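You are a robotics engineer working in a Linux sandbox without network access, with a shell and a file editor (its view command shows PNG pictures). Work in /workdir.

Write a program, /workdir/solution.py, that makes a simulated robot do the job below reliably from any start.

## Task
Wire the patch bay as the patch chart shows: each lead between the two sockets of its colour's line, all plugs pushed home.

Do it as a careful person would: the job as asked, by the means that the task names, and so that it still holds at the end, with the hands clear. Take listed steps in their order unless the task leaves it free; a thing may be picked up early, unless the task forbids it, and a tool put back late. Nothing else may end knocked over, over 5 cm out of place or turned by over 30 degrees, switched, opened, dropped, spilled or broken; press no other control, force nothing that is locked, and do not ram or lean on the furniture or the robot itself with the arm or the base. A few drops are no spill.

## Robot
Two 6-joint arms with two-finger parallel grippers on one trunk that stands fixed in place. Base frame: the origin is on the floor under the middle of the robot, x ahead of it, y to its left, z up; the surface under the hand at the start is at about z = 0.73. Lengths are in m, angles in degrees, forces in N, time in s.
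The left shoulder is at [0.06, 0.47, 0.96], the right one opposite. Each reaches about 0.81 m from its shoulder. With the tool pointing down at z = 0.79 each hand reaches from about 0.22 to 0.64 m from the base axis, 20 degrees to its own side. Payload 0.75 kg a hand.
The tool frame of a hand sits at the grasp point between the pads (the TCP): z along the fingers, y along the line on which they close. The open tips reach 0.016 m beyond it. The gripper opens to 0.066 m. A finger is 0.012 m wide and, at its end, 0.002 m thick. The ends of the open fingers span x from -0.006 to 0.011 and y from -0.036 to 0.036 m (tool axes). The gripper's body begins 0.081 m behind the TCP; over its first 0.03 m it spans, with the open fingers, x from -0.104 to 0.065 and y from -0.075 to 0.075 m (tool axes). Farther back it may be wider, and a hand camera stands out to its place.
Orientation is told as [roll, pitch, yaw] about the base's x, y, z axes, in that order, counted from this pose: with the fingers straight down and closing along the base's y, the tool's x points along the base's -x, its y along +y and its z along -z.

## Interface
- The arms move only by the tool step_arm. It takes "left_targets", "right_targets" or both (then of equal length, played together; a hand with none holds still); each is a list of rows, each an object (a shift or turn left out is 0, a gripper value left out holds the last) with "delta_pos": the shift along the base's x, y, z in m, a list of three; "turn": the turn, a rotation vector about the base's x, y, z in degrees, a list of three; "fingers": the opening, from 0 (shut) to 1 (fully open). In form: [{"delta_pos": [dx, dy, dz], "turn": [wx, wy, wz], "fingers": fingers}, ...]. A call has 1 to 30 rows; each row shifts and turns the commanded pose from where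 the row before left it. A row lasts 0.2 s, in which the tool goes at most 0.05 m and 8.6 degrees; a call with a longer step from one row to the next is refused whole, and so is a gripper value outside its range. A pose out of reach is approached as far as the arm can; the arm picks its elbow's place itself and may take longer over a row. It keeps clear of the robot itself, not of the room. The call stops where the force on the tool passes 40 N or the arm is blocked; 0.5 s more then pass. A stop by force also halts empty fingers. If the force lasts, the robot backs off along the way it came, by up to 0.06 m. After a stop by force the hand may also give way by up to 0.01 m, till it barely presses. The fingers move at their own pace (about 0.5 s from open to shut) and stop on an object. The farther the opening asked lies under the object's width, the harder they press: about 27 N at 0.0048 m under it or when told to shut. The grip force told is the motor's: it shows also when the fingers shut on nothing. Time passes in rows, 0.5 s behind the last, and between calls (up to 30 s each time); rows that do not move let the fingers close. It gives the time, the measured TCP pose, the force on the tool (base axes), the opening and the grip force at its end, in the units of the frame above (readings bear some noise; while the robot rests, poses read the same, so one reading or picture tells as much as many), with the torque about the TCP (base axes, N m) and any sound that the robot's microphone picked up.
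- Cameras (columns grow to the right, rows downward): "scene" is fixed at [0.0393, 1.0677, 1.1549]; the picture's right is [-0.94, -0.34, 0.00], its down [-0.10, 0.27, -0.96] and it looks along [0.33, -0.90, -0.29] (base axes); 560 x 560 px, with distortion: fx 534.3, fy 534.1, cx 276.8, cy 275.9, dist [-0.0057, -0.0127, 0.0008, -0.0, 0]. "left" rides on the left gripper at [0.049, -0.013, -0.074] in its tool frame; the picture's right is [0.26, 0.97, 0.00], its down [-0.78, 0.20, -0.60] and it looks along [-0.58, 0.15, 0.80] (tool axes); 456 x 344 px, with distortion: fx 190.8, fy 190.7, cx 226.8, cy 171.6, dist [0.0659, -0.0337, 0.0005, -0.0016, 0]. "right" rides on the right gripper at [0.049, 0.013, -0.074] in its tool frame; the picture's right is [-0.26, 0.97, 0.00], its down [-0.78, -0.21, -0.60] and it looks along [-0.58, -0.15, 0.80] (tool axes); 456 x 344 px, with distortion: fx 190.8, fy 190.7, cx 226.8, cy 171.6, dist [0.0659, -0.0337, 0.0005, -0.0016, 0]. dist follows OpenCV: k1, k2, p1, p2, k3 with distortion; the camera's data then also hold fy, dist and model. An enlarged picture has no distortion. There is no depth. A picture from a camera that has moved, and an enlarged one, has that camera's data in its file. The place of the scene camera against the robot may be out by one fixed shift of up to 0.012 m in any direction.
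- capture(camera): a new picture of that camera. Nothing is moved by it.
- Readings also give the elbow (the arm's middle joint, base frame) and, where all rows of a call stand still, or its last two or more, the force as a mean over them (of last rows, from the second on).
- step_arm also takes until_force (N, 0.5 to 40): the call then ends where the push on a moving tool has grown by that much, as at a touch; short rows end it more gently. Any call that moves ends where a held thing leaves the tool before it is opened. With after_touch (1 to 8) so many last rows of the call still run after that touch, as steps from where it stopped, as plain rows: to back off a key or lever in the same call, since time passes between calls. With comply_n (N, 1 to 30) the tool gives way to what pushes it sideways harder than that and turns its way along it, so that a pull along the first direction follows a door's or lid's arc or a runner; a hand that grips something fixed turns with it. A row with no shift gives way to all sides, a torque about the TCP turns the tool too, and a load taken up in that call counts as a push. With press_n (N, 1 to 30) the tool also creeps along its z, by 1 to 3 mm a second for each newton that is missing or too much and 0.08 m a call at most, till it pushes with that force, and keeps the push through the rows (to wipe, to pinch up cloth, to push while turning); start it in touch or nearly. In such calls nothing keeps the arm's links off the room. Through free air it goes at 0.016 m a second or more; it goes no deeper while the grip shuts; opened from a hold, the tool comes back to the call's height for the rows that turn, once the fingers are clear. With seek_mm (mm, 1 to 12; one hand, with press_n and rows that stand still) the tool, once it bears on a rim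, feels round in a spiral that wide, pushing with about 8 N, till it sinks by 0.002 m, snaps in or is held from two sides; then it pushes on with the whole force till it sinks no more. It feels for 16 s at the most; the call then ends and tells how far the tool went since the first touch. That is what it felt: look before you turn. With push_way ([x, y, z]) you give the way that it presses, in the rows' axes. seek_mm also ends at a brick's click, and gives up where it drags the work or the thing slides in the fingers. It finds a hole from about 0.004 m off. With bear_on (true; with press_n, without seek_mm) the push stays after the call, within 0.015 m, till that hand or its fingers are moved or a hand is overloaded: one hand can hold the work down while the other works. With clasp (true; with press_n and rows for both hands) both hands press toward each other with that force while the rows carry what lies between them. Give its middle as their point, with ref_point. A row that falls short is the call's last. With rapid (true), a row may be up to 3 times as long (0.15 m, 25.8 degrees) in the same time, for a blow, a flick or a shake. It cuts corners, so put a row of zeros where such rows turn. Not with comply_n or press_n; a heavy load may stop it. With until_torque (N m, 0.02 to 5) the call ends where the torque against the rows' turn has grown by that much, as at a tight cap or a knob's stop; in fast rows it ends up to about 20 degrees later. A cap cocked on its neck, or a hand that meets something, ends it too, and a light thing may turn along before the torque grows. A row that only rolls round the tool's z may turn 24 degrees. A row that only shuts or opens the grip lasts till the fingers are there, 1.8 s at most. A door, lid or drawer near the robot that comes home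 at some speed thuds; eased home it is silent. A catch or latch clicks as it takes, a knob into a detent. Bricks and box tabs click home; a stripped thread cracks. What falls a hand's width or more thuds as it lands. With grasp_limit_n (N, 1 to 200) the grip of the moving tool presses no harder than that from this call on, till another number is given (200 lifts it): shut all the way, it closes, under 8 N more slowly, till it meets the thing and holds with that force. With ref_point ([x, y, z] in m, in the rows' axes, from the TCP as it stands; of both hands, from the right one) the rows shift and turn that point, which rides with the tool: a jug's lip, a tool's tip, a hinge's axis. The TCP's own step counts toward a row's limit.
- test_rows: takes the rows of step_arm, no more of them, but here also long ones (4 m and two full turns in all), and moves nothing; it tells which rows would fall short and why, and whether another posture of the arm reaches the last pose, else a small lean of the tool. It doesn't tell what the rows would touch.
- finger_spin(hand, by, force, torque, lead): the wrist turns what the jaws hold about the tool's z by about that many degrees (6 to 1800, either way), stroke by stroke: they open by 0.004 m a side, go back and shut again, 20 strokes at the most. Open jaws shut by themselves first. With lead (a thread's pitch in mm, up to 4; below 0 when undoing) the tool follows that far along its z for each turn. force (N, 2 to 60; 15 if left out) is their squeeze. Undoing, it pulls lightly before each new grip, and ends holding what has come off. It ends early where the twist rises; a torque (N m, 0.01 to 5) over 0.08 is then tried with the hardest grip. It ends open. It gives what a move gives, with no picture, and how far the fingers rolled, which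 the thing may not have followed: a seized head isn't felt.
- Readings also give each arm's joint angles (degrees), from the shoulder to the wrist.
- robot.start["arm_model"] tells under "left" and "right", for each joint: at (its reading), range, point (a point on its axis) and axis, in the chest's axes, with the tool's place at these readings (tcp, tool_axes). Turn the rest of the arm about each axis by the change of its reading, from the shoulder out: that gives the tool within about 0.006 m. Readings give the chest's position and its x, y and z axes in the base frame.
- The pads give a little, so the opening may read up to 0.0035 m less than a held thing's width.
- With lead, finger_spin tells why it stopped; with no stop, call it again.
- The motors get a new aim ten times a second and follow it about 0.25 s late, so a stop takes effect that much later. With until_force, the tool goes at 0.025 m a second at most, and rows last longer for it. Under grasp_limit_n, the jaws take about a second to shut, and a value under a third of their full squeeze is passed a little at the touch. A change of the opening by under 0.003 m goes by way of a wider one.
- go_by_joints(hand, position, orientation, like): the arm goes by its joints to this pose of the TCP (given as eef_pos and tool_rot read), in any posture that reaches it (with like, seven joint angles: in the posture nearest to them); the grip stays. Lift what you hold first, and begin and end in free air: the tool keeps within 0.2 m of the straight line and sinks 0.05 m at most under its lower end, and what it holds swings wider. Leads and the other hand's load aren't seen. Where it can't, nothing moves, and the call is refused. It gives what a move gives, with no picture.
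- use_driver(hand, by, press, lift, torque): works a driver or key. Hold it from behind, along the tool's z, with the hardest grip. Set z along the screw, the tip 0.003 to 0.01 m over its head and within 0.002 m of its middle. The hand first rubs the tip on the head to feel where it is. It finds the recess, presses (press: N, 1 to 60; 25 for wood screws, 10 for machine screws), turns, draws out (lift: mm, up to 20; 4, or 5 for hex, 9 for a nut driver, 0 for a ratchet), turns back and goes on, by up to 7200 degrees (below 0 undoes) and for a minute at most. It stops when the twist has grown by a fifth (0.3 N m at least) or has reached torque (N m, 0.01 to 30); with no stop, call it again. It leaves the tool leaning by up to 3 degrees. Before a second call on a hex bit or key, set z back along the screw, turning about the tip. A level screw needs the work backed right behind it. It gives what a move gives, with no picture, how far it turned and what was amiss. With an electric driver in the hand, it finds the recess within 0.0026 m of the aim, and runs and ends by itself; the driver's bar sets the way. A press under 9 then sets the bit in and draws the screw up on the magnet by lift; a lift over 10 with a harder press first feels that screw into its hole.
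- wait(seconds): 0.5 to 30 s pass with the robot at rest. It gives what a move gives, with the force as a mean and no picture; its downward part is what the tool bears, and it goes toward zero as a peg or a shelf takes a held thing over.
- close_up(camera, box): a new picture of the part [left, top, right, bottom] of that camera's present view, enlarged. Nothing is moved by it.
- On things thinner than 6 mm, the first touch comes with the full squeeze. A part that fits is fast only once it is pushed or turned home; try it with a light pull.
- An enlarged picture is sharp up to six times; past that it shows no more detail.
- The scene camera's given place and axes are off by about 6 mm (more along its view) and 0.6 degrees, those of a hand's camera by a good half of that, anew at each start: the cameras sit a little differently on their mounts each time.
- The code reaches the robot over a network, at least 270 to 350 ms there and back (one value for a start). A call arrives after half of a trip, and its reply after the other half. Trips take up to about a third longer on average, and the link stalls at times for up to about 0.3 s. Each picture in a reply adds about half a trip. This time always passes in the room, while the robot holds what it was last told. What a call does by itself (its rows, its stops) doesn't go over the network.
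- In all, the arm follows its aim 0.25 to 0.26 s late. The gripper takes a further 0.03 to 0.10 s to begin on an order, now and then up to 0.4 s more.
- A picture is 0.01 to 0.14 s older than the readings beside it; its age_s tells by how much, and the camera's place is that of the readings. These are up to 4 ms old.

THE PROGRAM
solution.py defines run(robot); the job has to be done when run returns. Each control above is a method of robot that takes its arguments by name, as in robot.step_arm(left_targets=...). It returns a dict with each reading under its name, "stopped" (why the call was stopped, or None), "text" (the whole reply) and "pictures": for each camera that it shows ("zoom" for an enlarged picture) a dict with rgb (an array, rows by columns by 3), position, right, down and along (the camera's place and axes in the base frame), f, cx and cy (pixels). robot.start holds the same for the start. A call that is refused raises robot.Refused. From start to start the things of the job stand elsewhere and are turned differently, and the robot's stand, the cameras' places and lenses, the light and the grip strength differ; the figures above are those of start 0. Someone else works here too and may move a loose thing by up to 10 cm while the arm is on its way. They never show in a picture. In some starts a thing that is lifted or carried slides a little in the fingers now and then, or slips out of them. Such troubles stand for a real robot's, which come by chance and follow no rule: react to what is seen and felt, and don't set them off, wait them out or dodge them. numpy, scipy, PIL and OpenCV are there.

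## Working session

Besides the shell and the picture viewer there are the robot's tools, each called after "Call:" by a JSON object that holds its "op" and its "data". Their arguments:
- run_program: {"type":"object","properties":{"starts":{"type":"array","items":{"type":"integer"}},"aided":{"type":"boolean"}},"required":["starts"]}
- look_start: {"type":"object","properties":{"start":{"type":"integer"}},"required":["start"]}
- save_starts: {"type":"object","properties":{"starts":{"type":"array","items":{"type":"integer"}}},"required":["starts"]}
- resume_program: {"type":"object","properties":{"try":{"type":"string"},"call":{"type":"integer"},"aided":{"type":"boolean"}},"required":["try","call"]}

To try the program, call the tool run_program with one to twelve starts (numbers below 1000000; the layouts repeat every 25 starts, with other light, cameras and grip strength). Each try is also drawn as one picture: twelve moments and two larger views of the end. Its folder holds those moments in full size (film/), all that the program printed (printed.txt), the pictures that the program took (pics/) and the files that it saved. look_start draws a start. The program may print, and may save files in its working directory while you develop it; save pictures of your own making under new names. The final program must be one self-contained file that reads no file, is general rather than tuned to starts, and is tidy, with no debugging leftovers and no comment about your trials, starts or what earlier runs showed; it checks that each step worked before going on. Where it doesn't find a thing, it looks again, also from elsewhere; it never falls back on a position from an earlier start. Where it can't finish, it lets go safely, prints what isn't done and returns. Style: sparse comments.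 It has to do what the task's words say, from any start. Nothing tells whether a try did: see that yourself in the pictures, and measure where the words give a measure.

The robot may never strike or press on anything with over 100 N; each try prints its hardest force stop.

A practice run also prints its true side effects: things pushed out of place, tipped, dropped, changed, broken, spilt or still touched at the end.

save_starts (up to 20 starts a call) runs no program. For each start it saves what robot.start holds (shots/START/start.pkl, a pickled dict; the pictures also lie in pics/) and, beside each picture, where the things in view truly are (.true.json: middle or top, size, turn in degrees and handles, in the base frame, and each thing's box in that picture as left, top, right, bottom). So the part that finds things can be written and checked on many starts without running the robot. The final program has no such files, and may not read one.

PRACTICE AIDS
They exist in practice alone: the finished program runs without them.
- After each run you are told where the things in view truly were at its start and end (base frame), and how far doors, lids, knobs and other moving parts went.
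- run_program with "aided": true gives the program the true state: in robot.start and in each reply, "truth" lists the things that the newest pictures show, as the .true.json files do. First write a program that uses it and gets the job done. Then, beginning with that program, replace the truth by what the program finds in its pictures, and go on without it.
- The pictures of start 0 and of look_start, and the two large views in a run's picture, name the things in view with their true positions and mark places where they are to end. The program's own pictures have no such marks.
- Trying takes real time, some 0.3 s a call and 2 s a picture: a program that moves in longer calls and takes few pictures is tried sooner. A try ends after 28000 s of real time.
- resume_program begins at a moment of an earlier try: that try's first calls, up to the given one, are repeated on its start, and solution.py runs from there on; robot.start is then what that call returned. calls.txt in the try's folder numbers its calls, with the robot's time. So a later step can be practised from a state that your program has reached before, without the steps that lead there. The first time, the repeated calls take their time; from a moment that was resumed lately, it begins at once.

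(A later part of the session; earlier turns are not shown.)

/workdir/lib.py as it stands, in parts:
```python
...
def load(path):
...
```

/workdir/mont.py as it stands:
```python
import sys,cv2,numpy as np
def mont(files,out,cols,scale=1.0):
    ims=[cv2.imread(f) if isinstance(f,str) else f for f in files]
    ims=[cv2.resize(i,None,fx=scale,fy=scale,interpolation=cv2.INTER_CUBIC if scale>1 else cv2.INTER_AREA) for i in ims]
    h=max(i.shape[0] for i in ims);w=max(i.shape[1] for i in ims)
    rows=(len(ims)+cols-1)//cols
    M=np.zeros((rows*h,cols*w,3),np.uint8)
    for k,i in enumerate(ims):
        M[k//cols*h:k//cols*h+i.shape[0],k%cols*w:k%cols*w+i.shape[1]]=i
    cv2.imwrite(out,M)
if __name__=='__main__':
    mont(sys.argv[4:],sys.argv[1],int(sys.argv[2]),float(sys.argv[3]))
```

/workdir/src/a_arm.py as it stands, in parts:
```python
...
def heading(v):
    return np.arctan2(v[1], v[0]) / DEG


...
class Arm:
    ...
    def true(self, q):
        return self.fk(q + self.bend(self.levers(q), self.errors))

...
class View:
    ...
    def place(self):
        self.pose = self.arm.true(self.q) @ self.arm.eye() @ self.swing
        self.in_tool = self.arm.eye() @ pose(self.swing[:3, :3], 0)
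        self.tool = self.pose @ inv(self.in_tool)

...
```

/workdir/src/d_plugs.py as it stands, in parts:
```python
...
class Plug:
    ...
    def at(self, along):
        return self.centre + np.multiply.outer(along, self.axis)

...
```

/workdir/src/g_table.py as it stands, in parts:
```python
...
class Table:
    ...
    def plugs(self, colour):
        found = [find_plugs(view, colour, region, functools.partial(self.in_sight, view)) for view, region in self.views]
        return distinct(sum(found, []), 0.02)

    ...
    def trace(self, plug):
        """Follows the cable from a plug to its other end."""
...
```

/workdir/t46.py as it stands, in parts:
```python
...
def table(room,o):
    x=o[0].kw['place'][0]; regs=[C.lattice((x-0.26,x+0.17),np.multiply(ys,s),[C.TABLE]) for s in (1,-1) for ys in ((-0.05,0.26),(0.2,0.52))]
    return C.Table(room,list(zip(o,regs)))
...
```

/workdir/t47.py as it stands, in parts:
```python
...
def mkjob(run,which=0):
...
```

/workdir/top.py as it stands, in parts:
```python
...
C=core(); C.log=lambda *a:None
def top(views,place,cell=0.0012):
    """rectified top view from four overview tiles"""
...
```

```bash
cd /workdir; cat src/d_plugs.py; cat t47.py sumlog.py t42.py top.py lib.py; ls
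```

```text
# ---------------------------------------------------------------- plugs

# Tints as the logarithms of red and of blue over green, with the panel as white.
TINTS = {"red": (1.1, -0.05), "orange": (0.62, -0.9), "yellow": (0.15, -1.1), "green": (-0.8, -0.55),
         "blue": (-0.55, 0.62), "purple": (0.42, 0.68), "white": (0.0, 0.0)}
# The table's tint, and how a deep shadow shifts every tint.
WOOD, SHADOW = np.array([0.26, -0.46]), np.array([0.14, -0.33])
# A plug's radius, and the places of its parts along it from the middle of its coloured body.
RADIUS, SHOULDER, TIP, TAIL = 0.007, 0.015, 0.045, -0.025


def ramp(value, zero, one):
    return np.clip((value - zero) / (one - zero), 0, 1).astype(np.float32)


def shades(view):
    """How surely each pixel has each lead's colour, or is black, grey or wood."""
    rgb = cv2.GaussianBlur(view.rgb.astype(np.float32) + 3, (0, 0), 0.7) / view.arm.white
    tint = np.log(rgb[..., ::2] / rgb[..., 1:2]) - WOOD
    value, plain = rgb.max(2), np.linalg.norm(tint, axis=2) < 0.15
    levels = view.arm.levels
    levels.append(np.median(value[plain]) if plain.sum() > 500 else np.percentile(value, 70))
    value /= max(levels[-1], 0.9 * np.median(levels))
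    tint -= ramp(np.log(value), -0.3, -1)[..., None] * SHADOW
    ways = np.array(list(TINTS.values())) - WOOD
    nearest = np.argmax(tint @ ways.T - (ways ** 2).sum(1) / 2, axis=2)
    lit = ramp(value, 0.25, 0.4)
    maps = {name: lit * (nearest == k) * ramp(tint @ way / (way @ way), 0.3, 0.7)
            for k, (name, way) in enumerate(zip(TINTS, ways))}
    maps["black"] = 1 - lit
    maps["grey"] = np.maximum(maps["white"], maps["black"])
    maps["white"] *= ramp(value, 0.65, 0.9)
    maps["wood"] = ramp(np.linalg.norm(tint, axis=2), 0.28, 0.14) * ramp(value, 0.2, 0.3)
    return maps


def climb(score, start, steps, rounds=4):
    """Pattern search for the best parameters; score takes many sets at once."""
    moves = lattice(*[(0, -1, 1)] * len(start))
    best, steps = np.array(start, float), np.array(steps, float)
    for _ in range(rounds):
        for _ in range(8):
            scores = score(best + moves * steps)
            best = best + moves[scores.argmax()] * steps
            if not scores.argmax():
                break
        steps /= 2
    return best, scores.max()


def plug_score(view, colour, centres, axes):
    """How well plugs with these middles and directions match the picture, from 0 to 1."""
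    sight = unit(centres - view.pose[:3, 3])
    side = unit(np.cross(axes, sight))
    lean = (axes * sight).sum(1, keepdims=True)
    slant = np.abs(lean) / np.sqrt(1 - lean ** 2)

    def mean(name, along, across, bulge=0):
        s, t = (g.ravel() for g in np.meshgrid(along, across))
        s = s + bulge * np.sign(s) * slant * np.sqrt(np.maximum(RADIUS ** 2 - t ** 2, 0))
        points = centres[:, None] + s[..., None] * axes[:, None] + t[:, None] * side[:, None]
        return sample(view.shades[name], view.project(points)).mean(1)

    length = np.linspace(-0.012, 0.012, 7)
    body = mean(colour, length, np.linspace(-0.0058, 0.0058, 5))
    beside = mean(colour, length, [-0.0082, 0.0082])
    ends = (mean(colour, [-0.0135, 0.0135], [-0.005, 0.005], 1) - mean(colour, [-0.0165, 0.0165], [-0.005, 0.005], 1))
    reach = np.linspace(0.025, 0.041, 6)
    pin = mean("grey", reach, [-0.0022, 0, 0.0022]) - 0.5 * mean("grey", reach, [-0.0042, 0.0042])
    relief = mean("black", [-0.019, -0.022], [-0.0015, 0.0015]) - mean("black", [0.019, 0.022], [-0.0015, 0.0015]) / 2
    cable = mean(colour, [-0.029, -0.033], [0]) - mean(colour, [0.029, 0.033], [0])
    return 0.5 * body - 0.3 * beside + 0.15 * ends + 0.2 * pin + 0.1 * relief + 0.05 * cable


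class Plug:
    def __init__(self, colour, centre, axis, score):
        self.colour, self.centre, self.axis, self.score = colour, centre, axis, score

    def at(self, along):
        return self.centre + np.multiply.outer(along, self.axis)

    def moved(self, T):
        return Plug(self.colour, apply(T, self.centre), T[:3, :3] @ self.axis, self.score)


def lying(params):
    x, y, yaw = params.T
    return np.c_[x, y, 0 * x + TABLE + RADIUS], np.c_[np.cos(yaw), np.sin(yaw), 0 * x]


def find_plugs(view, colour, region, in_sight=lambda point: True):
    """Plugs of this colour that lie on the table within the bounds of these points, the surest first."""
    cell, low, high = 0.0015, np.min(region, 0)[:2], np.max(region, 0)[:2]
    grid = np.dstack(np.broadcast_arrays(*np.ix_(*map(np.arange, low, high, (cell, cell))), TABLE + RADIUS))
    px = view.project(grid)
    cover = cv2.GaussianBlur(sample(view.shades[colour], px) * view.inside(px), (0, 0), 0.005 / cell)
    seeds = grid[(cover == cv2.dilate(cover, np.ones((7, 7)))) & (cover > 0.5) & (cover < 0.97)]

    def score(params):
        return plug_score(view, colour, *lying(params))

    plugs = []
    for seed in filter(in_sight, seeds):
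        turns = np.c_[np.tile(seed[:2], (36, 1)), np.arange(36) * 10 * DEG]
        scores = score(turns)
        if scores.max() < 0.3:
            continue
        first = turns[scores.argmax()]
        tries = [climb(score, first + [0, 0, flip], [0.002, 0.002, 6 * DEG]) for flip in (0, np.pi)]
        best, value = max(tries, key=lambda t: t[1])
        plugs.append(Plug(colour, *(v[0] for v in lying(best[None])), value))
    return distinct([p for p in plugs if p.score > 0.45], 0.012)


def triangulate(views, plug):
    """The plug as several views show it together; it may be propped up."""
    sight = plug.centre - views[-1].pose[:3, 3]

    def placed(params):
        x, y, rise, yaw, tilt = params.T[..., None]
        centres = plug.centre + x * X + y * Y + rise * sight / sight[2]
        return centres, np.cos(tilt) * level(yaw[:, 0]) + np.sin(tilt) * Z

    def score(params):
        return np.mean([plug_score(view, plug.colour, *placed(params)) for view in views], 0)

    starts = lattice([0], [0], np.arange(0, 0.06, 0.003), [heading(plug.axis)], np.arange(-40, 41, 10) * DEG)
    best, value = climb(score, starts[score(starts).argmax()], [0.001, 0.001, 0.003, 3, 5 * DEG], 2)
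    return Plug(plug.colour, *(v[0] for v in placed(best[None])), value)


def distinct(plugs, gap):
    kept = []
    for plug in sorted(plugs, key=lambda p: -p.score):
        if all(np.linalg.norm(plug.centre - p.centre) > gap for p in kept):
            kept.append(plug)
    return kept


# Points on a plug's edges, seen from behind: place along it, radius, angle round it, and slope if on a flank.
FAR, NEAR = np.r_[112:145:8, -144:-111:8], np.r_[-60:61:12]
EDGES = np.array(
    [(place, radius, angle * DEG, np.nan) for place, radius, angles in (
        (-0.0242, 0.0029, FAR), (-0.0152, 0.0041, NEAR), (-0.0147, 0.0063, FAR), (0.0148, 0.0068, NEAR),
        (0.0442, 0.003, NEAR)) for angle in angles]
    + [(place, radius + slope * (place - first), side * 90 * DEG, slope) for first, last, radius, slope in (
        (-0.023, -0.017, 0.0031, 0.12), (-0.012, 0.012, 0.0067, 0), (0.026, 0.043, 0.0031, 0))
       for place in np.linspace(first, last, 8) for side in (1, -1)])


def outlines(centres, axes, eye):
    """Points on the edges of many plugs, and the edges' normals across the line of sight."""
    place, radius, angle, slope = EDGES.T[..., None]
    centres, axes, flank = centres[:, None], axes[:, None], ~np.isnan(slope)
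    side = unit(np.cross(axes, centres - eye))
    near = np.cross(axes, side)
    angle = angle - flank * np.sign(angle) * radius / ((eye - centres) * near).sum(2, keepdims=True)
    out = np.cos(angle) * near + np.sin(angle) * side
    points = centres + place * axes + radius * out
    tangents = np.where(flank, axes + np.nan_to_num(slope) * out, np.cos(angle) * side - np.sin(angle) * near)
    return points, unit(np.cross(tangents, points - eye))


def edge_score(view, centres, axes, upto=TIP):
    points, normals = (v[:, EDGES[:, 0] <= upto] for v in outlines(centres, axes, view.pose[:3, 3]))
    a, b = (sample(view.soft, view.project(points + s * normals)) for s in (0.0005, -0.0005))
    return np.minimum(np.linalg.norm(a - b, axis=2) / 2, 1).mean(1)


def edge_offsets(view, points, normals, reach):
    """How far along the normals the picture's edges lie, and how distinct they are."""
    cell = 0.25 * np.linalg.norm(points[0] - view.pose[:3, 3]) / view.lens["f"]
    t = np.arange(-int(2 * reach / cell) - 4, int(2 * reach / cell) + 5) * cell
    line = sample(view.soft, view.project(points[:, None] + t[:, None] * normals[:, None]))
    step, t = np.linalg.norm(line[:, 8:] - line[:, :-8], axis=2), t[4:-4]
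    step = cv2.blur(step, (3, 1))
    peak = (step == cv2.dilate(step, np.ones((1, 7)))) * np.sqrt(step) * np.exp(-0.5 * (t / reach) ** 2)
    best = peak.argmax(1)
    return t[best], ramp(step[np.arange(len(best)), best], 0.15, 0.8) * (np.abs(t[best]) < 1.9 * reach)


def fit_outline(view, plug, spread):
    """The plug nearby whose outline follows the picture; spread is for its shift and turn in the tool's axes."""
    prior, R = plug, np.kron(np.eye(2), view.tool[:3, :3])
    weights = R @ np.diag(np.array(spread) ** -2.0) @ R.T
    for reach in (0.0006, 0.0004, 0.0003):
        points, normals = (v[0] for v in outlines(plug.centre[None], plug.axis[None], view.pose[:3, 3]))
        offsets, trust = edge_offsets(view, points, normals, reach)
        trust *= view.inside(view.project(points), 3)
        J = np.c_[normals, np.cross(points - plug.centre, normals)]
        back = np.r_[prior.centre - plug.centre, np.cross(plug.axis, prior.axis)]
        step = np.zeros(6)
        for _ in range(5):
            w = trust / (1 + ((offsets - J @ step) / (0.5 * reach)) ** 2) / 0.0004 ** 2
            step = np.linalg.solve(J.T * w @ J + weights, J.T @ (w * offsets) + weights @ back)
        agreed = np.mean(trust * (np.abs(offsets - J @ step) < 0.0003))
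        plug = Plug(plug.colour, plug.centre + step[:3], rot(step[3:]) @ plug.axis, agreed)
    return plug


def find_held(view, guess):
    """The plug between the fingers, in the tool frame."""
    R = view.tool[:3, :3]

    def placed(params):
        along, y, lift, tilt = params.T[..., None]
        up = np.cross(Y, guess.axis)
        centres = guess.centre + along * guess.axis + y * Y + lift * up
        return apply(view.tool, centres), (np.cos(tilt) * guess.axis + np.sin(tilt) * up) @ R.T

    def score(params):
        return edge_score(view, *placed(params))

    fits = []
    for slide, tilt in ((2, 4), (8, 12), (14, 36)):
        grid = lattice(range(-slide, slide + 1), (-0.8, 0, 0.8), [0], range(-tilt, tilt + 1, 2))
        grid *= [0.001, 0.001, 0.001, DEG]
        for start in grid[np.argsort(-score(grid))[:2]]:
            best = climb(score, start, [0.0005, 0.0003, 0.001, DEG], 2)[0]
            plug = Plug(guess.colour, *(v[0] for v in placed(best[None])), 0)
            fits.append(fit_outline(view, plug, [0.002, 0.0007, 0.002, DEG, 5 * DEG, DEG]))
        plug = max(fits, key=lambda p: p.score)
        if plug.score > 0.8:
            break
    return plug.moved(inv(view.tool))


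def find_seated(view, colour, mouth):
    """The plug that stands in a socket, in the frame of its mouth, or None."""
    places = lattice(np.arange(-0.046, -0.008, 0.0005), np.arange(-0.003, 0.0031, 0.0005), [0])
    centres, axes = apply(mouth, places), np.tile(mouth[:3, 0], (len(places), 1))
    edges, tints = edge_score(view, centres, axes, SHOULDER), plug_score(view, colour, centres, axes)
    best = np.argmax(edges + tints / 2)
    log('seated', colour, places[best, :2] * 1000, round(edges[best], 2), round(tints[best], 2))
    return Plug(colour, places[best], X, edges[best]) if edges[best] > 0.6 and tints[best] > 0.3 else None
# offline planner check of the new job with recorded overviews
from top import *
import time
X,Y,Z,DEG=C.X,C.Y,C.Z,C.DEG
np.set_printoptions(precision=3)
def mkjob(run,which=0):
    path=f'runs/{run}/rec.pkl'
    rig,bay,V=replay(C,path); N=[e for e in load(path) if e[0]=='note' and e[1]=='calibrated'][0][2]
    job=C.Job(rig.robot); job.rig=rig; job.arms=rig.arms; job.bay=bay; job.room=C.Room(rig,bay); job.room.chart=N['chart']; job.plan(N['lines'])
    O=[v for v in V if v.tag=='over']; O=[O[i:i+4] for i in range(0,len(O)-3,4)]
    o=O[0] if which==0 else min(O,key=lambda o:abs(o[-1].n-which))
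    bay.place=o[0].kw['place']; job.room.filled=dict(o[0].kw['filled'])
    regs=[C.lattice((-0.26,0.17),np.multiply(ys,s),[0])+[*bay.place[:2],C.TABLE] for s in (1,-1) for ys in ((-0.16,0.29),(0.11,0.58))]
    job.table=C.Table(job.room,list(zip(o,regs))); job.o=o
    return job
class Stop(Exception): pass
def stop(*a,**k): raise Stop
if __name__=='__main__':
  for run in sys.argv[1:]:
    job=mkjob(run); print(run,job.bay.place,job.order,job.spreads)
    job.pinch_up=stop; job.pick=stop; job.search=lambda near=None:[]
    for c in job.order:
        print(' ',c,'takers',[a.side for a in job.takers(c)],'hang',[job.hanging(a,C.nominal_hold(c)) is not None for a in job.arms])
    C.log=lambda *a:print('     ',*a)
    for c in job.order:
        t=time.time()
        try:
            if c==job.order[0]: job.start_lead(c)
            else: job.shift(job.cable(c),("aside",),job.is_ready,25)
        except Stop: pass
        except C.Trouble as e: print('   !',e)
        print('      t',round(time.time()-t,1))
    C.log=lambda *a:None
import sys,re,glob
for d in sorted(glob.glob(f'runs/{sys.argv[1]}_start*')):
    if len(sys.argv)>2 and d.split('start')[1] not in sys.argv[2:]: continue
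    try: L=open(d+'/log.txt')
    except OSError: continue
    print('##',d); line=''
    for l in L:
        m=re.match(r'\[(\d+) t=([\d.]+)\] (.*)',l)
        if not m: continue
        n,t,x=m.groups()
        if x.startswith('====='):
            if line: print(line)
            x=re.sub(r"np.float\d+\((-?\d+)[.\d]*\)",r'\1',x[6:]); x=re.sub(r"array|[(),']",'',x); x=re.sub(r'\s+',' ',x)
            line=f'{n:>4} {float(t):5.0f} '+x.replace('left','L').replace('right','R')+' :'
        elif x.startswith('set down'): line+=' SETDOWN'
        elif x.startswith('poke'): line+=' p'
        elif x.startswith('confirm'): line+='c'
        elif x.startswith('covered'): line+=' ('+x+')'
        elif x.startswith('tight'): line+=' tight'
        elif 'snap' in x: line+=' snap'
        elif 'pop' in x: line+=' POP'
        elif 'thud' in x: line+=' THUD'
        elif x.startswith('seated'): line+=' seat'+re.sub(r'\s+',' ',x[x.index('['):])
        elif x.startswith('TROUBLE'): line+=' !'+x[8:].replace('the ','').replace('<run_path>.Trouble: ','')
        elif x.startswith('  ') and 'step_arm' in x and 'None' not in x[:20]: line+=' STOP('+x[11:45].strip()+')'
        elif x.startswith('HOME'): line+='\n'+x[x.index('setb'):]
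    print(line)
from top import *
def steps(run,lo,hi,cell=0.0019):
    path=f'runs/{run}/rec.pkl'; O=overs(path); n=0; marks=[]
    for e in load(path)[1:]:
        if e[0]!='note': n+=1
        elif e[1] in('landing','shift','step'): marks.append((n,e[1],e[2]))
    ims=[]; last=0
    for i,o in enumerate(O):
      if lo<=i<hi:
        place=o[0].kw['place']; im=top(o,place,cell)
        P=lambda p:(int((place[1]+0.6-p[1])/cell),int((place[0]+0.13-p[0])/cell)); txt=''
        for k,kind,m in marks:
            if last<=k<o[0].n:
                if kind=='landing':
                    m=m['mate']; cv2.arrowedLine(im,P(m['centre']-0.02*m['axis']),P(m['centre']+0.045*m['axis']),(255,255,0),1,cv2.LINE_AA)
                elif kind=='shift':
                    cv2.arrowedLine(im,P(m['bend']),P(m['bend']+0.19*C.level(m['yaw'])),(255,255,0),1,cv2.LINE_AA,tipLength=0.05); txt+='shift '+m['colour']
                else: txt+=f"{m['colour']} {m['sock']} {m['side']}"
        cv2.putText(im,f'{run[4:]} #{i} {o[-1].n} {txt}',(150,15),0,0.5,(0,255,255),1); ims.append(im)
      last=o[0].n
    return ims
if __name__=='__main__':
    ims=[]
    for spec in sys.argv[1:]:
        run,r=spec.split(':'); lo,hi=map(int,r.split('-')); ims+=steps(run,lo,hi)
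    mont(ims,'v/a.png',3,1.0)
from lib import *
from mont import mont
import sys
C=core(); C.log=lambda *a:None
def top(views,place,cell=0.0012):
    """rectified top view from four overview tiles"""
    x=place[0]+np.arange(0.13,-0.29,-cell); y=place[1]+np.arange(0.6,-0.6,-cell)
    G=np.dstack(np.broadcast_arrays(x[:,None],y[None,:],0.735))
    out=np.zeros(G.shape,np.uint8); best=np.full(G.shape[:2],-1e9)
    for v in views:
        px=v.project(G); im=C.sample(v.rgb,px); h,w=v.rgb.shape[:2]
        q=np.minimum(np.minimum(px[...,0],w-px[...,0]),np.minimum(px[...,1],h-px[...,1])*3)
        q=np.where(q<0,-1e8,np.minimum(q,60)-100*np.abs(G[...,1]-v.pose[1,3])-200*(cv2.blur(im.max(2),(15,15))<45))
        m=(q>best)&(q>-1e7); out[m]=im[m]; best[m]=q[m]
    return (255*(out[:,:,::-1]/255.)**0.75).astype('u1').copy()
def overs(path):
    rig,bay,V=replay(C,path); O=[v for v in V if v.tag=='over']
    return [O[i:i+4] for i in range(0,len(O)-3,4)]
if __name__=='__main__':
    ims=[]
    for spec in sys.argv[3:]:
        run,ns=spec.split(':'); O=overs(f'runs/{run}/rec.pkl')
        for n in ns.split(','):
            if n=='L': o=next(o for o in O if len(o[0].kw['filled'])>=7)
            elif n=='E': o=O[-1]
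            else: o=min(O,key=lambda o:abs(o[-1].n-int(n)))
            im=top(o,o[0].kw['place']); cv2.putText(im,f'{run} {o[-1].n}',(5,20),0,0.7,(0,255,255),2); ims.append(im)
    mont(ims,sys.argv[1],int(sys.argv[2]),1.0)
import pickle,cv2,numpy as np,glob,sys
np.set_printoptions(precision=4,suppress=True,linewidth=170)
def load(path):
    out=[]
    with open(path,'rb') as f:
        while True:
            try: e=pickle.load(f)
            except Exception: break
            if e[0]!='note':
                for p in e[2].get('pictures',{}).values(): p['rgb']=cv2.imdecode(np.frombuffer(p.pop('png'),'u1'),1)
            out.append(e)
    return out
def core():
    import types
    m=types.ModuleType('core'); sys.modules['core']=m
    for f in sorted(glob.glob('/workdir/src/[a-w]_*.py')): exec(compile(open(f).read(),f,'exec'),m.__dict__)
    m.log=lambda *a: print('   ',*a); m.note=lambda *a,**k: None
    return m
class Fake:
    def __init__(s,start): s.start=start
def views(C,path):
    """all hand views of a record, with the latest note"""
    log=load(path); rig=C.Rig(Fake(log[0][2])); out=[]; tag=None;n=0;kw={}
    for name,args,r in log[1:]:
        if name=='note': tag=args;kw=r; continue
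        n+=1
        if 'left_eef_pos' in r:
            rig.state.update(r)
            for a in rig.arms: a.update()
        if name in('capture','close_up') and args['camera']!='scene':
            a=rig.arms[args['camera']=='right']; v=C.View(a,list(r['pictures'].values())[0]); v.tag=tag; v.n=n; v.kw=kw; out.append(v)
    return rig,out
def draw(C,im,v,p,col=(255,0,255),txt=None,k=1):
    px=v.project(p.at(np.array([-0.015,0.015,0.045])))*k
    a,b,c=[tuple(np.clip(q,-9999,9999).round().astype(int).tolist()) for q in px]
    cv2.line(im,a,c,col,1,cv2.LINE_AA); cv2.circle(im,c,2,col,-1); cv2.circle(im,a,1,(0,255,255),-1); cv2.circle(im,b,1,(0,255,255),-1)
    cv2.putText(im,txt or f'{p.colour[0]}{p.score*100:.0f}',(a[0]+3,a[1]+14),0,0.4,(255,255,255),1,cv2.LINE_AA)
def replay(C,path):
    """views placed with the calibration noted in the run"""
    rig,V=views(C,path); bay=C.Bay(rig)
    for e in load(path):
        if e[0]=='note' and e[1]=='calibrated':
            for a,er,w in zip(rig.arms,e[2]['errors'],e[2]['white']): a.errors=er; a.white=w
            bay.place=e[2]['place']; break
    for v in V: v.place()
    return rig,bay,V
def bright(v,g=0.75): return (255*(v.rgb[:,:,::-1]/255.)**g).astype('u1').copy()
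def scenes(path):
    out=[];tag=None
    for name,args,r in load(path)[1:]:
        if name=='note': tag=r.get('what',args)
        elif args.get('camera')=='scene':
            im=(255*(list(r['pictures'].values())[0]['rgb'][:,:,::-1]/255.)**0.7).astype('u1').copy(); cv2.putText(im,str(tag),(5,25),0,0.9,(0,255,255),2); out.append(im)
    return out
__pycache__
an1.py
an2.py
an3.py
an4.py
an5.py
an6.py
an7.py
dyn.pkl
fr.pkl
lib.py
mk.sh
mont.py
old
pics
plot.py
pnp.pkl
runs
shots
solution.py
src
start0
sumlog.py
t1.py
t10.py
t11.py
t12.py
t13.py
t14.py
t15.py
t16.py
t17.py
t18.py
t19.py
t2.py
t20.py
t21.py
t22.py
t23.py
t24.py
t25.py
t26.py
t27.py
t28.py
t29.py
t3.py
t30.py
t31.py
t32.py
t33.py
t34.py
t35.py
t36.py
t37.py
t38.py
t39.py
t4.py
t40.py
t41.py
t42.py
t43.py
t44.py
t45.py
t46.py
t47.py
t48.py
t49.py
t5.py
t50.py
t51.py
t52.py
t53.py
t54.py
t55.py
t56.py
t57.py
t58.py
t6.py
t7.py
t8.py
t9.py
top.py
v
```

```bash
cd /workdir; python3 sumlog.py 014 2 4 13 9 | cut -c1-210; ls runs | tail -15; du -sh runs; df -h /workdir | tail -1
```

```text
## runs/014_start13
  52    75 yellow shift aside R 1 0 0 1 25 [-0.16 -0.51 -0.054] 90 :
  69   116 blue shift aside R 8 0 0 19 25 [-0.06 -0.49 -0.054] 90 : (covered red by orange)
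  86   156 orange shift aside L 0 180 0 1 25 [-0.16 0.51 -0.054] -90 :
 103   196 red shift aside L 0 180 0 6 0 [-0.08 0.55 -0.054] -90 :
 120   238 white shift aside L 0 180 0 25 25 [-0.09 0.49 -0.054] -90 :
 137   279 orange shift aside middle L 0 180 0 0 0 [-0.15 -0.05 -0.054] 75 :
 157   334 orange 7 R 13 30 0 : pc snap seat[-15. 0.] 0.95 0.81
 192   401 orange fan R 3 22 0 : SETDOWN
 211   429 yellow shift aside middle R 6 0 -15 3 0 [-0.16 0.09 -0.054] -60 :
 232   490 yellow 0 L 7 22 0 : pc snap seat[-16. 0.] 0.96 0.79
 266   556 blue shift aside middle R 0 0 0 11 0 [-0.17 0.05 -0.054] -60 :
 287   616 blue 1 L 8 22 0 : pc snap seat[-14. 0.] 0.96 0.89
 324   684 white shift middle L 1 0 0 19 0 [-0.15 0.01 -0.054] 60 :
 343   746 white shift aside R 0 180 0 0 0 [-0.07 -0.49 -0.054] 90 : !white cable is not where it was
 351   777 white shift aside R 8 180 0 0 0 [-0.07 -0.49 -0.054] 90 : !fingers did not close well on white cable
 364   816 purple 5 R 24 22 -10 : p pc snap seat[-14.5 -0.5] 0.96 0.85
 403   921 red 2 L 1 22 0 : pc snap seat[-15. 0.5] 0.94 0.86
 436  1011 white shift aside middle R 16 0 15 4 0 [-0.05 -0.49 -0.054] 90 : !fingers did not close well on white cable
 451  1065 white shift aside middle R 13 0 15 4 0 [-0.05 -0.49 -0.054] 90 :
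 470  1137 white 3 R 13 22 0 : pc snap seat[-15.5 -0.5] 0.93 0.58
 504  1228 green 4 L 6 22 0 : pc snap seat[-14.5 0. ] 0.97 0.85
 539  1318 green 10 L -2 22 0 : pc STOP(stopped in row 4 (left hand): the) snap seat[-15. 0.] 0.98 0.81
 578  1442 white 13 R 12 22 0 : pc snap seat[-15.5 0.5] 0.87 0.41
 609  1518 red 8 L 15 22 0 : pc snap seat[-15. 1.] 0.99 0.79
 642  1603 purple 15 R 2 22 0 : pc snap seat[-14. -0.5] 0.97 0.86
 676  1690 blue 11 L 26 22 0 : !blue plug is not in fingers
 694  1733 blue 11 L 30 22 -10 : pc snap seat[-15. 0.5] 0.99 0.82
 726  1813 yellow 9 L 19 22 -10 : pc snap seat[-15. 0.] 0.99 0.78
 760  1895 orange 12 R 7 22 0 : pc snap seat[-15. 0.] 0.97 0.75
setbacks {'orange': 0, 'yellow': 0, 'blue': 0, None: 2, 'purple': 0, 'red': 0, 'white': 0, 'green': 0}
## runs/014_start2
  43    64 green shift aside L 4 0 0 2 25 [-0.08 0.49 -0.054] -90 :
  60   110 yellow shift aside R 1 0 0 0 25 [-0.07 -0.49 -0.054] 90 :
  77   150 red shift aside L 0 0 0 9 0 [-0.17 0.55 -0.054] -90 :
  94   191 blue shift aside R 5 0 15 2 25 [-0.16 -0.55 -0.054] 90 : (covered white by orange)
 111   233 orange shift aside L 16 0 0 35 25 [-0.05 0.55 -0.054] -90 :
 128   274 white shift aside R 20 180 -15 8 0 [-0.15 -0.49 -0.054] 90 :
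 148   328 orange shift aside middle L 0 0 0 0 0 [-0.17 0.05 -0.054] 60 :
 166   381 orange 7 R 15 22 0 : pc snap seat[-15. 0.] 0.93 0.87
 201   452 yellow shift aside middle R 1 0 0 np.float644.324745077610714e-06 0 [-0.16 0.13 -0.054] -75 :
 221   509 yellow 0 L 15 30 0 : p p pc snap seat[-15.5 -0.5] 0.95 0.81 (covered blue by white)
 268   601 white shift aside R 0 0 0 4 0 [-0.07 -0.49 -0.054] 90 :
 285   638 blue shift aside middle R 1 0 0 11 0 [-0.18 0.15 -0.054] -60 :
 305   702 blue 1 L 14 22 0 : p p pc snap seat[-15. -1.] 0.97 0.83
 352   788 green shift middle L 1 0 0 32 0 [-0.15 0.09 -0.054] 90 :
 370   833 green shift aside R 16 180 0 20 0 [-0.16 -0.37 -0.054] -90 : !green lead cannot be moved
 395   884 purple 5 R 13 22 -10 : pc snap seat[-14.5 0.5] 0.96 0.89
 429   950 red 2 L 11 22 0 : pc snap seat[-14. 0.] 0.92 0.85
 464  1013 white 3 R -4 22 0 : pc snap seat[-14.5 0.5] 0.94 0.6
 497  1075 green 4 R 16 22 -20 : pc snap seat[-14. 0.] 0.93 0.87
 532  1139 green 10 R 12 22 0 : pc pc snap seat[-13. -0.5] 0.94 0.88
 576  1214 white 13 R 3 22 0 : pc snap seat[-14. 0.] 0.84 0.45
 609  1272 red 8 L -2 22 0 : pc snap seat[-15. 0.] 0.98 0.8
 641  1353 purple 15 R 11 22 0 : pc snap seat[-14.5 0. ] 0.95 0.88
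 675  1408 blue 11 R 34 30 0 : p pc snap seat[-14.5 0. ] 0.99 0.8
 716  1479 yellow 9 L 22 22 0 : pc snap seat[-14. 0.5] 0.98 0.81
 747  1528 orange 12 R 13 22 0 : pc snap seat[-14. 1.] 0.97 0.75
setbacks {'orange': 0, 'yellow': 0, 'blue': 0, None: 1, 'purple': 0, 'red': 0, 'white': 0, 'green': 0}
## runs/014_start4
  46    68 yellow shift aside R 0 0 0 4 25 [-0.16 -0.53 -0.054] 90 :
  63   108 red shift aside L 1 180 0 3 0 [-0.07 0.55 -0.054] -90 :
  80   149 green shift aside L 8 0 0 6 0 [-0.16 0.55 -0.054] -90 :
  97   192 blue shift aside R 4 0 15 4 25 [ 0. -0.49 -0.054] 90 :
 114   232 white shift aside L 0 0 0 8 0 [-0.08 0.49 -0.054] -90 :
 131   274 orange shift aside middle L 0 0 0 0 0 [-0.16 -0.11 -0.054] 75 : STOP(stopped in row 1 (left hand): the)
 153   331 orange 7 R 9 22 0 : pc snap seat[-14.5 0. ] 0.94 0.83
 187   396 yellow shift aside middle R 7 0 -15 9 0 [-0.15 -0.01 -0.054] -60 :
 206   455 yellow 0 L 13 30 0 : pc snap seat[-15. 0.5] 0.95 0.74
 244   529 blue shift aside middle R 21 0 15 6 0 [-0.15 -0.01 -0.054] -60 :
 262   583 blue 1 L 11 30 0 : pc snap seat[-14.5 0.5] 0.98 0.83
 297   649 purple 5 R 44 15 -20 : pc snap seat[-13.5 0.5] 0.96 0.87 (covered red by white)
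 331   722 white shift aside L 0 0 0 10 0 [-0.16 0.49 -0.054] -90 : STOP(stopped in row 1 (left hand): the)
 350   779 red 2 L -3 22 0 : pc snap seat[-13.5 0.5] 0.93 0.88
 385   880 white 3 L -1 22 0 : pc snap seat[-15.5 0. ] 0.95 0.55
 421   980 green 4 L 1 22 0 : pc snap seat[-15.5 0. ] 0.98 0.83
 458  1081 green 10 L -2 22 0 : pc snap seat[-13. 0.5] 0.96 0.87
 492  1165 white 13 L 2 22 0 : pc snap seat[-15.5 0. ] 0.9 0.39
 527  1255 red 8 L 0 22 0 : pc snap seat[-14. 0.] 0.97 0.81
 561  1369 purple 15 R -2 22 0 : p pc snap seat[-14. 0.] 0.97 0.85
 600  1466 blue 11 L -3 22 0 : pc pc pc snap seat[-15.5 0. ] 0.99 0.8
 646  1586 yellow 9 L 12 22 0 : pc snap seat[-14. 0.5] 0.97 0.83
 678  1666 orange 12 R 17 22 0 : pc STOP(stopped in row 4 (right hand): th) snap seat[-14.5 0. ] 0.97 0.81
setbacks {'orange': 0, 'yellow': 0, 'blue': 0, 'purple': 0, 'red': 0, 'white': 0, 'green': 0}
## runs/014_start9
  48    69 red shift aside L 0 180 0 4 0 [-0.15 0.55 -0.054] -90 :
  65   113 yellow shift aside R 5 180 0 1 25 [-0.16 -0.53 -0.054] 90 :
  82   154 blue shift aside R 0 0 0 30 25 [-0.17 -0.49 -0.054] 90 :
  99   195 white shift aside L 5 180 15 3 25 [-0.06 0.49 -0.054] -90 :
 116   237 green shift aside L 8 180 0 41 0 [-0.04 0.37 -0.054] 90 :
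 134   286 orange shift aside middle L 8 0 0 np.float641.1754247680073604e-05 0 [-0.17 -0.01 -0.054] 60 :
 152   340 orange 7 R 15 22 0 : pc snap seat[-14.5 0. ] 0.97 0.8 (covered yellow by blue)
 187   409 blue shift aside R 7 180 0 31 25 [-0.06 -0.31 -0.054] -90 :
 208   473 yellow shift aside middle R 1 180 0 1 0 [-0.19 0.09 -0.054] -45 :
 230   544 yellow 0 L 8 22 0 : pc snap seat[-14.5 0. ] 0.95 0.76
 266   611 blue shift aside middle R 5 0 15 10 0 [-0.18 0.13 -0.054] -60 :
 286   656 blue 1 L 2 22 0 : pc snap seat[-15. -0.5] 0.98 0.85
 319   727 white shift middle L 9 0 0 13 0 [-0.13 0.03 -0.054] 60 : THUD
 337   771 white shift aside R 0 0 0 1 0 [-0.16 -0.51 -0.054] 90 : !fingers did not close well on white cable
 352   799 white shift aside R 8 180 0 1 0 [-0.16 -0.49 -0.054] 90 : !white cable is not where it was
 362   820 purple 5 R 7 22 0 : pc snap seat[-14.5 0. ] 0.97 0.87
 395   878 red 2 L 3 22 0 : pc snap seat[-15. 0.] 0.92 0.86
 426   933 white shift aside middle R 23 180 0 0 0 [-0.07 -0.49 -0.054] 90 : STOP(stopped in row 8 (right hand): th) !right hand was stopped on its way
 443   966 red fan L 24 22 0 : SETDOWN !white lead cannot be moved !white lead cannot be moved
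 470   998 white 3 R 73 22 10 : !white plug is not where it was
 480  1041 green shift aside middle L 0 180 0 np.float641.8804397541316575e-06 0 [-0.15 0.33 -0.054] -60 :
 498  1083 green 4 L 20 22 0 :
012_start2
012_start9
013_start2
014_start0
014_start1
014_start10
014_start13
014_start14
014_start16
014_start2
014_start20
014_start4
014_start6
014_start8
014_start9
2.6G	runs
/dev/vda        252G  4.1G   78G   6% /
```

```bash
cd /workdir; python3 top.py v/a.png 2 014_start2:0,L 014_start4:0,L 014_start13:0,L
```

```text
(no output)
```

View /workdir/v/a.png

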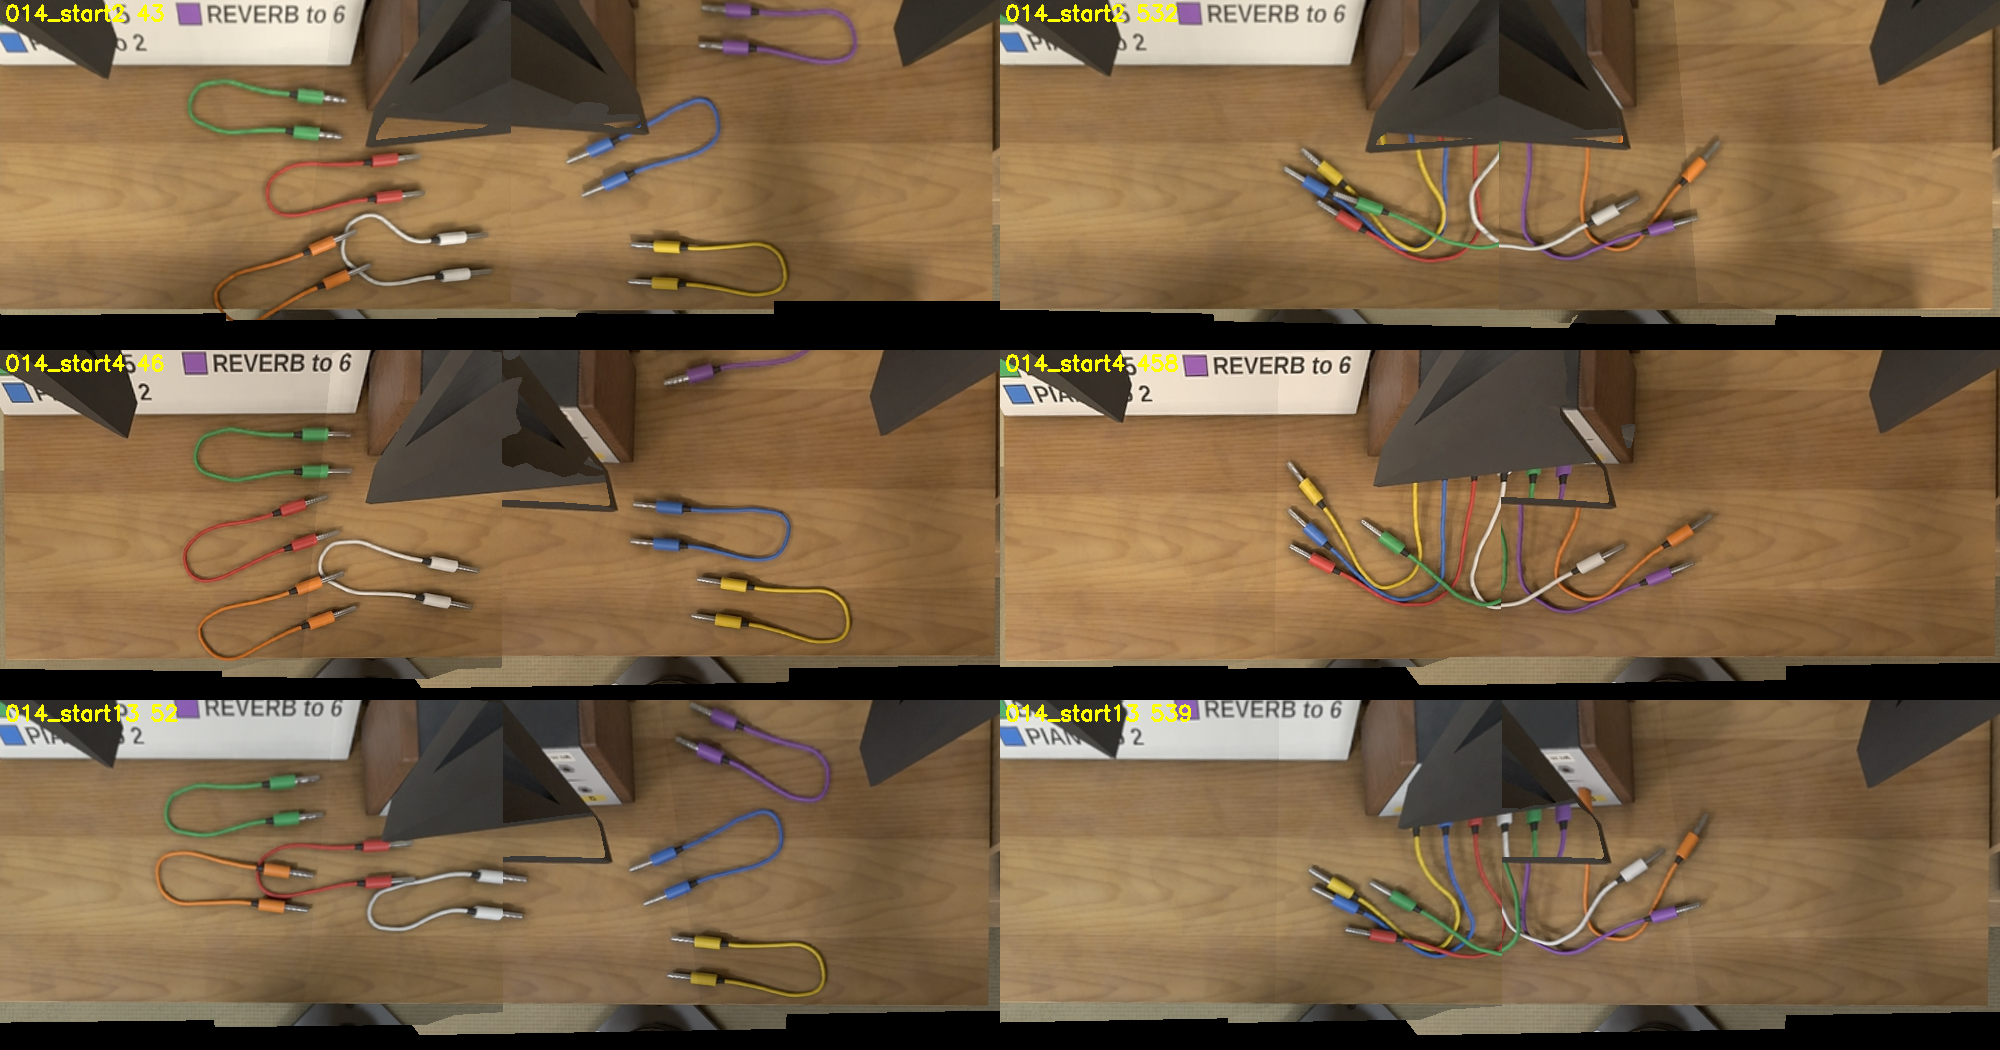

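```bash
cd /workdir; sed -i 's/((-0.16,0.29),(0.11,0.58))/((-0.06,0.29),(0.21,0.58))/' t47.py; python3 sumlog.py 014 20 | cut -c1-200 | head -24; cat > t59.py <<'E'
from t47 import *
run=sys.argv[1]; ims=[]
for call in map(int,sys.argv[2:]):
    job=mkjob(run,call); place=job.bay.place; cell=0.0012
    im=top(job.o,place,cell); P=lambda p:(int((place[1]+0.6-p[1])/cell),int((place[0]+0.13-p[0])/cell))
    for c in job.order:
        for p in job.table.plugs(c):
            t=job.table.trace(p); print(call,c,(p.centre-place[:3])[:2],round(C.heading(p.axis)),round(p.score,2),'trace',round(t.score,2))
            if c=='white':
                cv2.arrowedLine(im,P(p.centre),P(p.at(0.045)),(255,0,255),1); cv2.polylines(im,[np.array([P(q) for q in t.path])],False,(255,255,0),1)
    ims.append(im)
mont(ims,'v/a.png',2,1.0)
E
```

```text
## runs/014_start20
  50    77 red shift aside L 0 0 0 10 0 [-0.05 0.55 -0.053] -90 :
  67   122 yellow shift aside R 0 180 0 2 25 [-0.16 -0.49 -0.053] 90 :
  84   165 blue shift aside R 6 0 15 22 25 [ 0. -0.49 -0.053] 90 : (covered white by blue)
 101   209 blue shift aside R 7 0 15 27 25 [-0.03 -0.49 -0.053] 90 : (covered white by blue)
 118   250 blue shift aside R 1 0 0 22 25 [-0.06 -0.49 -0.053] 90 :
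 135   291 green shift aside L 5 0 15 13 0 [ 0. 0.49 -0.053] -90 :
 152   333 white shift aside L 0 0 0 18 0 [-0.16 0.55 -0.053] -90 :
 169   374 orange shift aside middle L 0 180 0 0 0 [-0.17 -0.07 -0.053] 60 :
 189   430 orange 7 R 3 22 0 : pc snap seat[-15. 0.] 0.95 0.76
 223   498 yellow shift aside middle R 18 180 15 0 0 [-0.18 0.09 -0.053] -45 :
 243   556 yellow 0 L 3 22 0 : pc snap seat[-14.5 0. ] 0.95 0.81
 278   627 blue shift aside middle R 0 0 0 20 0 [-0.14 0.03 -0.053] -75 :
 298   683 blue 1 L 12 22 0 : pc snap seat[-15. 0.5] 0.98 0.89
 334   761 purple 5 R 25 22 -10 : SETDOWN
 353   796 purple 5 R 1 22 0 : pc snap seat[-14.5 0.5] 0.96 0.88 (covered red by green)
 386   857 green shift aside L 8 180 0 10 0 [-0.16 0.49 -0.053] -90 :
 403   895 red 2 L 1 22 0 : pc snap seat[-14. 0.] 0.95 0.88 (covered white by green)
 434   952 green shift aside L 0 180 0 6 0 [-0.04 0.49 -0.053] -90 :
 451   988 white 3 L 1 22 0 : pc snap seat[-16. 0.] 0.96 0.59
 487  1055 green 4 L 14 22 -10 : pc snap seat[-14.5 0. ] 0.95 0.87
 520  1114 green 10 L 98 -15 -10 : SETDOWN
 539  1144 green 10 L 8 22 0 : pc snap seat[-14. 0.] 0.96 0.84
 571  1198 white 13 R 4 22 0 : pc snap seat[-15.5 0.5] 0.88 0.46
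```

```bash
cd /workdir; python3 t59.py 014_start20 101 118; grep -n "plugs white" runs/014_start20/log.txt | head -3
```

```text
101 orange [-0.182  0.246] -104 0.85 trace 0.96
101 orange [-0.139  0.236] -102 0.77 trace 0.96
101 orange [-0.17   0.286] 78 0.48 trace 0.01
101 yellow [-0.187 -0.349] 94 0.89 trace 0.96
101 yellow [-0.12  -0.354] 88 0.72 trace 0.96
101 blue [-0.028 -0.351] 96 0.9 trace 0.96
101 blue [ 0.043 -0.355] 84 0.86 trace 0.96
101 purple [ 0.124 -0.274] 81 0.85 trace 0.96
101 purple [ 0.081 -0.268] 83 0.7 trace 0.96
101 red [-0.06   0.412] -76 0.87 trace 0.95
101 red [-0.01   0.413] -79 0.86 trace 0.95
101 white [-0.121 -0.104] 111 0.77 trace -0.17
101 white [-0.079 -0.089] 110 0.76 trace -0.11
101 white [-0.09  -0.051] 110 0.47 trace -0.08
101 green [-0.113  0.138] -74 0.87 trace 0.92
101 green [-0.072  0.151] -73 0.84 trace 0.92
118 orange [-0.182  0.247] -104 0.85 trace 0.96
118 orange [-0.139  0.236] -102 0.77 trace 0.96
118 orange [-0.17   0.286] 78 0.48 trace 0.02
118 yellow [-0.187 -0.348] 93 0.88 trace 0.96
118 yellow [-0.12  -0.354] 88 0.73 trace 0.96
118 blue [ 0.007 -0.356] 86 0.89 trace 0.96
118 blue [-0.056 -0.349] 92 0.89 trace 0.96
118 purple [ 0.124 -0.274] 81 0.83 trace 0.96
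118 purple [ 0.081 -0.267] 80 0.69 trace 0.96
118 red [-0.06   0.412] -76 0.86 trace 0.95
118 red [-0.01   0.413] -80 0.86 trace 0.94
118 white [-0.121 -0.104] 110 0.75 trace -0.04
118 white [-0.08  -0.089] 109 0.75 trace -0.07
118 white [-0.237 -0.226] 76 0.51 trace 0.67
118 white [-0.091 -0.049] 109 0.47 trace -0.02
118 green [-0.114  0.138] -73 0.88 trace 0.92
118 green [-0.072  0.151] -73 0.84 trace 0.92
218:[434 t=952.3] plugs white [(array([-0.189,  0.394]), -90, 0.83), (array([-0.105,  0.42 ]), -70, 0.82), (array([-0.24 , -0.227]), 72, 0.5)]
226:[451 t=987.6] plugs white [(array([-0.188,  0.394]), -88, 0.89), (array([-0.105,  0.418]), -69, 0.85), (array([-0.24 , -0.227]), 72, 0.5)]
315:[571 t=1197.8] plugs white [(array([-0.127, -0.112]), -68, 0.78), (array([-0.246, -0.23 ]), -135, 0.52), (array([-0.08 ,  0.045]), 178, 0.47)]
```

View /workdir/v/a.png

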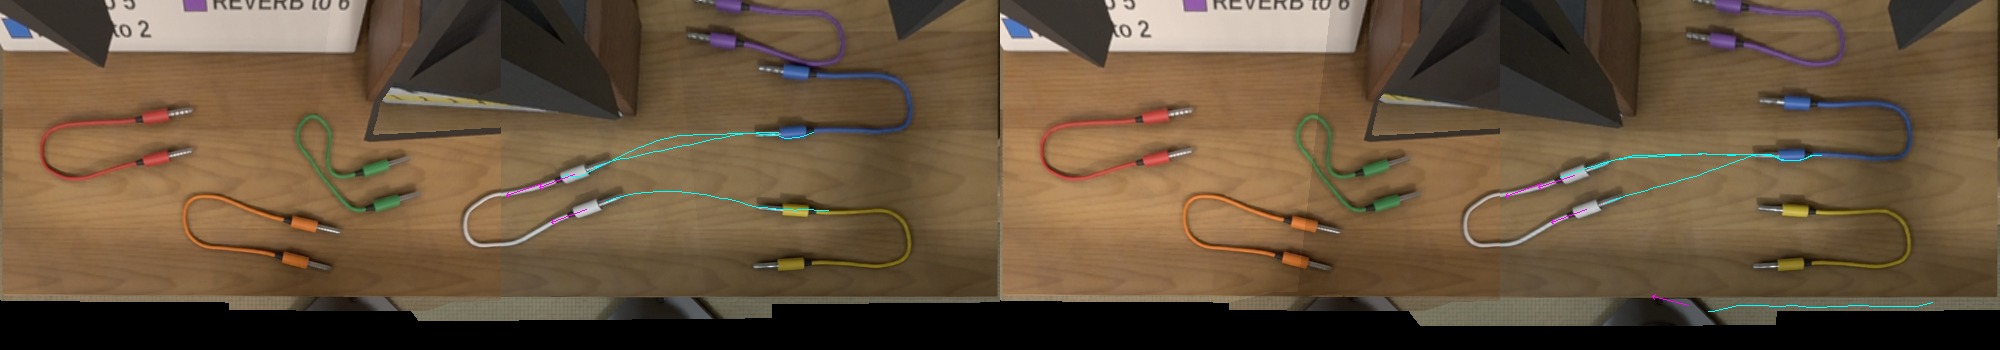

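```bash
cd /workdir; python3 - <<'E'
import glob,json,numpy as np
for s in range(25):
    fs=glob.glob(f'shots/{s}/pics/*scene*.true.json')
    if not fs: print(s,'none'); continue
    d=json.load(open(fs[0]))
    d=d if isinstance(d,list) else d.get('things',d)
    if s==0: print([t.get('name') for t in d]); print(d[0])
    b=[t for t in d if 'bay' in t.get('name','')]
    print(s,[(t.get('middle') or t.get('top'),t.get('turn')) for t in b])
E
grep -h "hover" runs/014_*/log.txt | awk '{print $(NF-1)}' | sort -n | sed -n '1,5p;$p'; grep -h "hover" runs/014_*/log.txt | awk '{print $(NF-1)}' | sort -n | tail -5
```

```text
['red patch lead', 'red patch plug', 'red patch plug', 'yellow patch lead', 'yellow patch plug', 'yellow patch plug', 'green patch lead', 'green patch plug', 'green patch plug', 'blue patch lead', 'blue patch plug', 'blue patch plug', 'orange patch lead', 'orange patch plug', 'orange patch plug', 'white patch lead']
{'name': 'red patch lead', 'centre': [0.402, 0.295, 0.74], 'corners': [[0.373, 0.233, 0.737], [0.416, 0.229, 0.737], [0.428, 0.334, 0.749], [0.385, 0.341, 0.737]], 'top_z': 0.751, 'box': [209, 342, 264, 373]}
0 []
1 []
2 []
3 []
4 []
5 []
6 []
7 []
8 []
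9 []
10 []
11 []
12 []
13 []
14 []
15 []
16 []
17 []
18 []
19 []
20 []
21 []
22 []
23 []
24 []
-180.8
-178.5
-4.5
-4.5
-4.5
6.2
4.5
4.5
5.5
6.0
6.2
```

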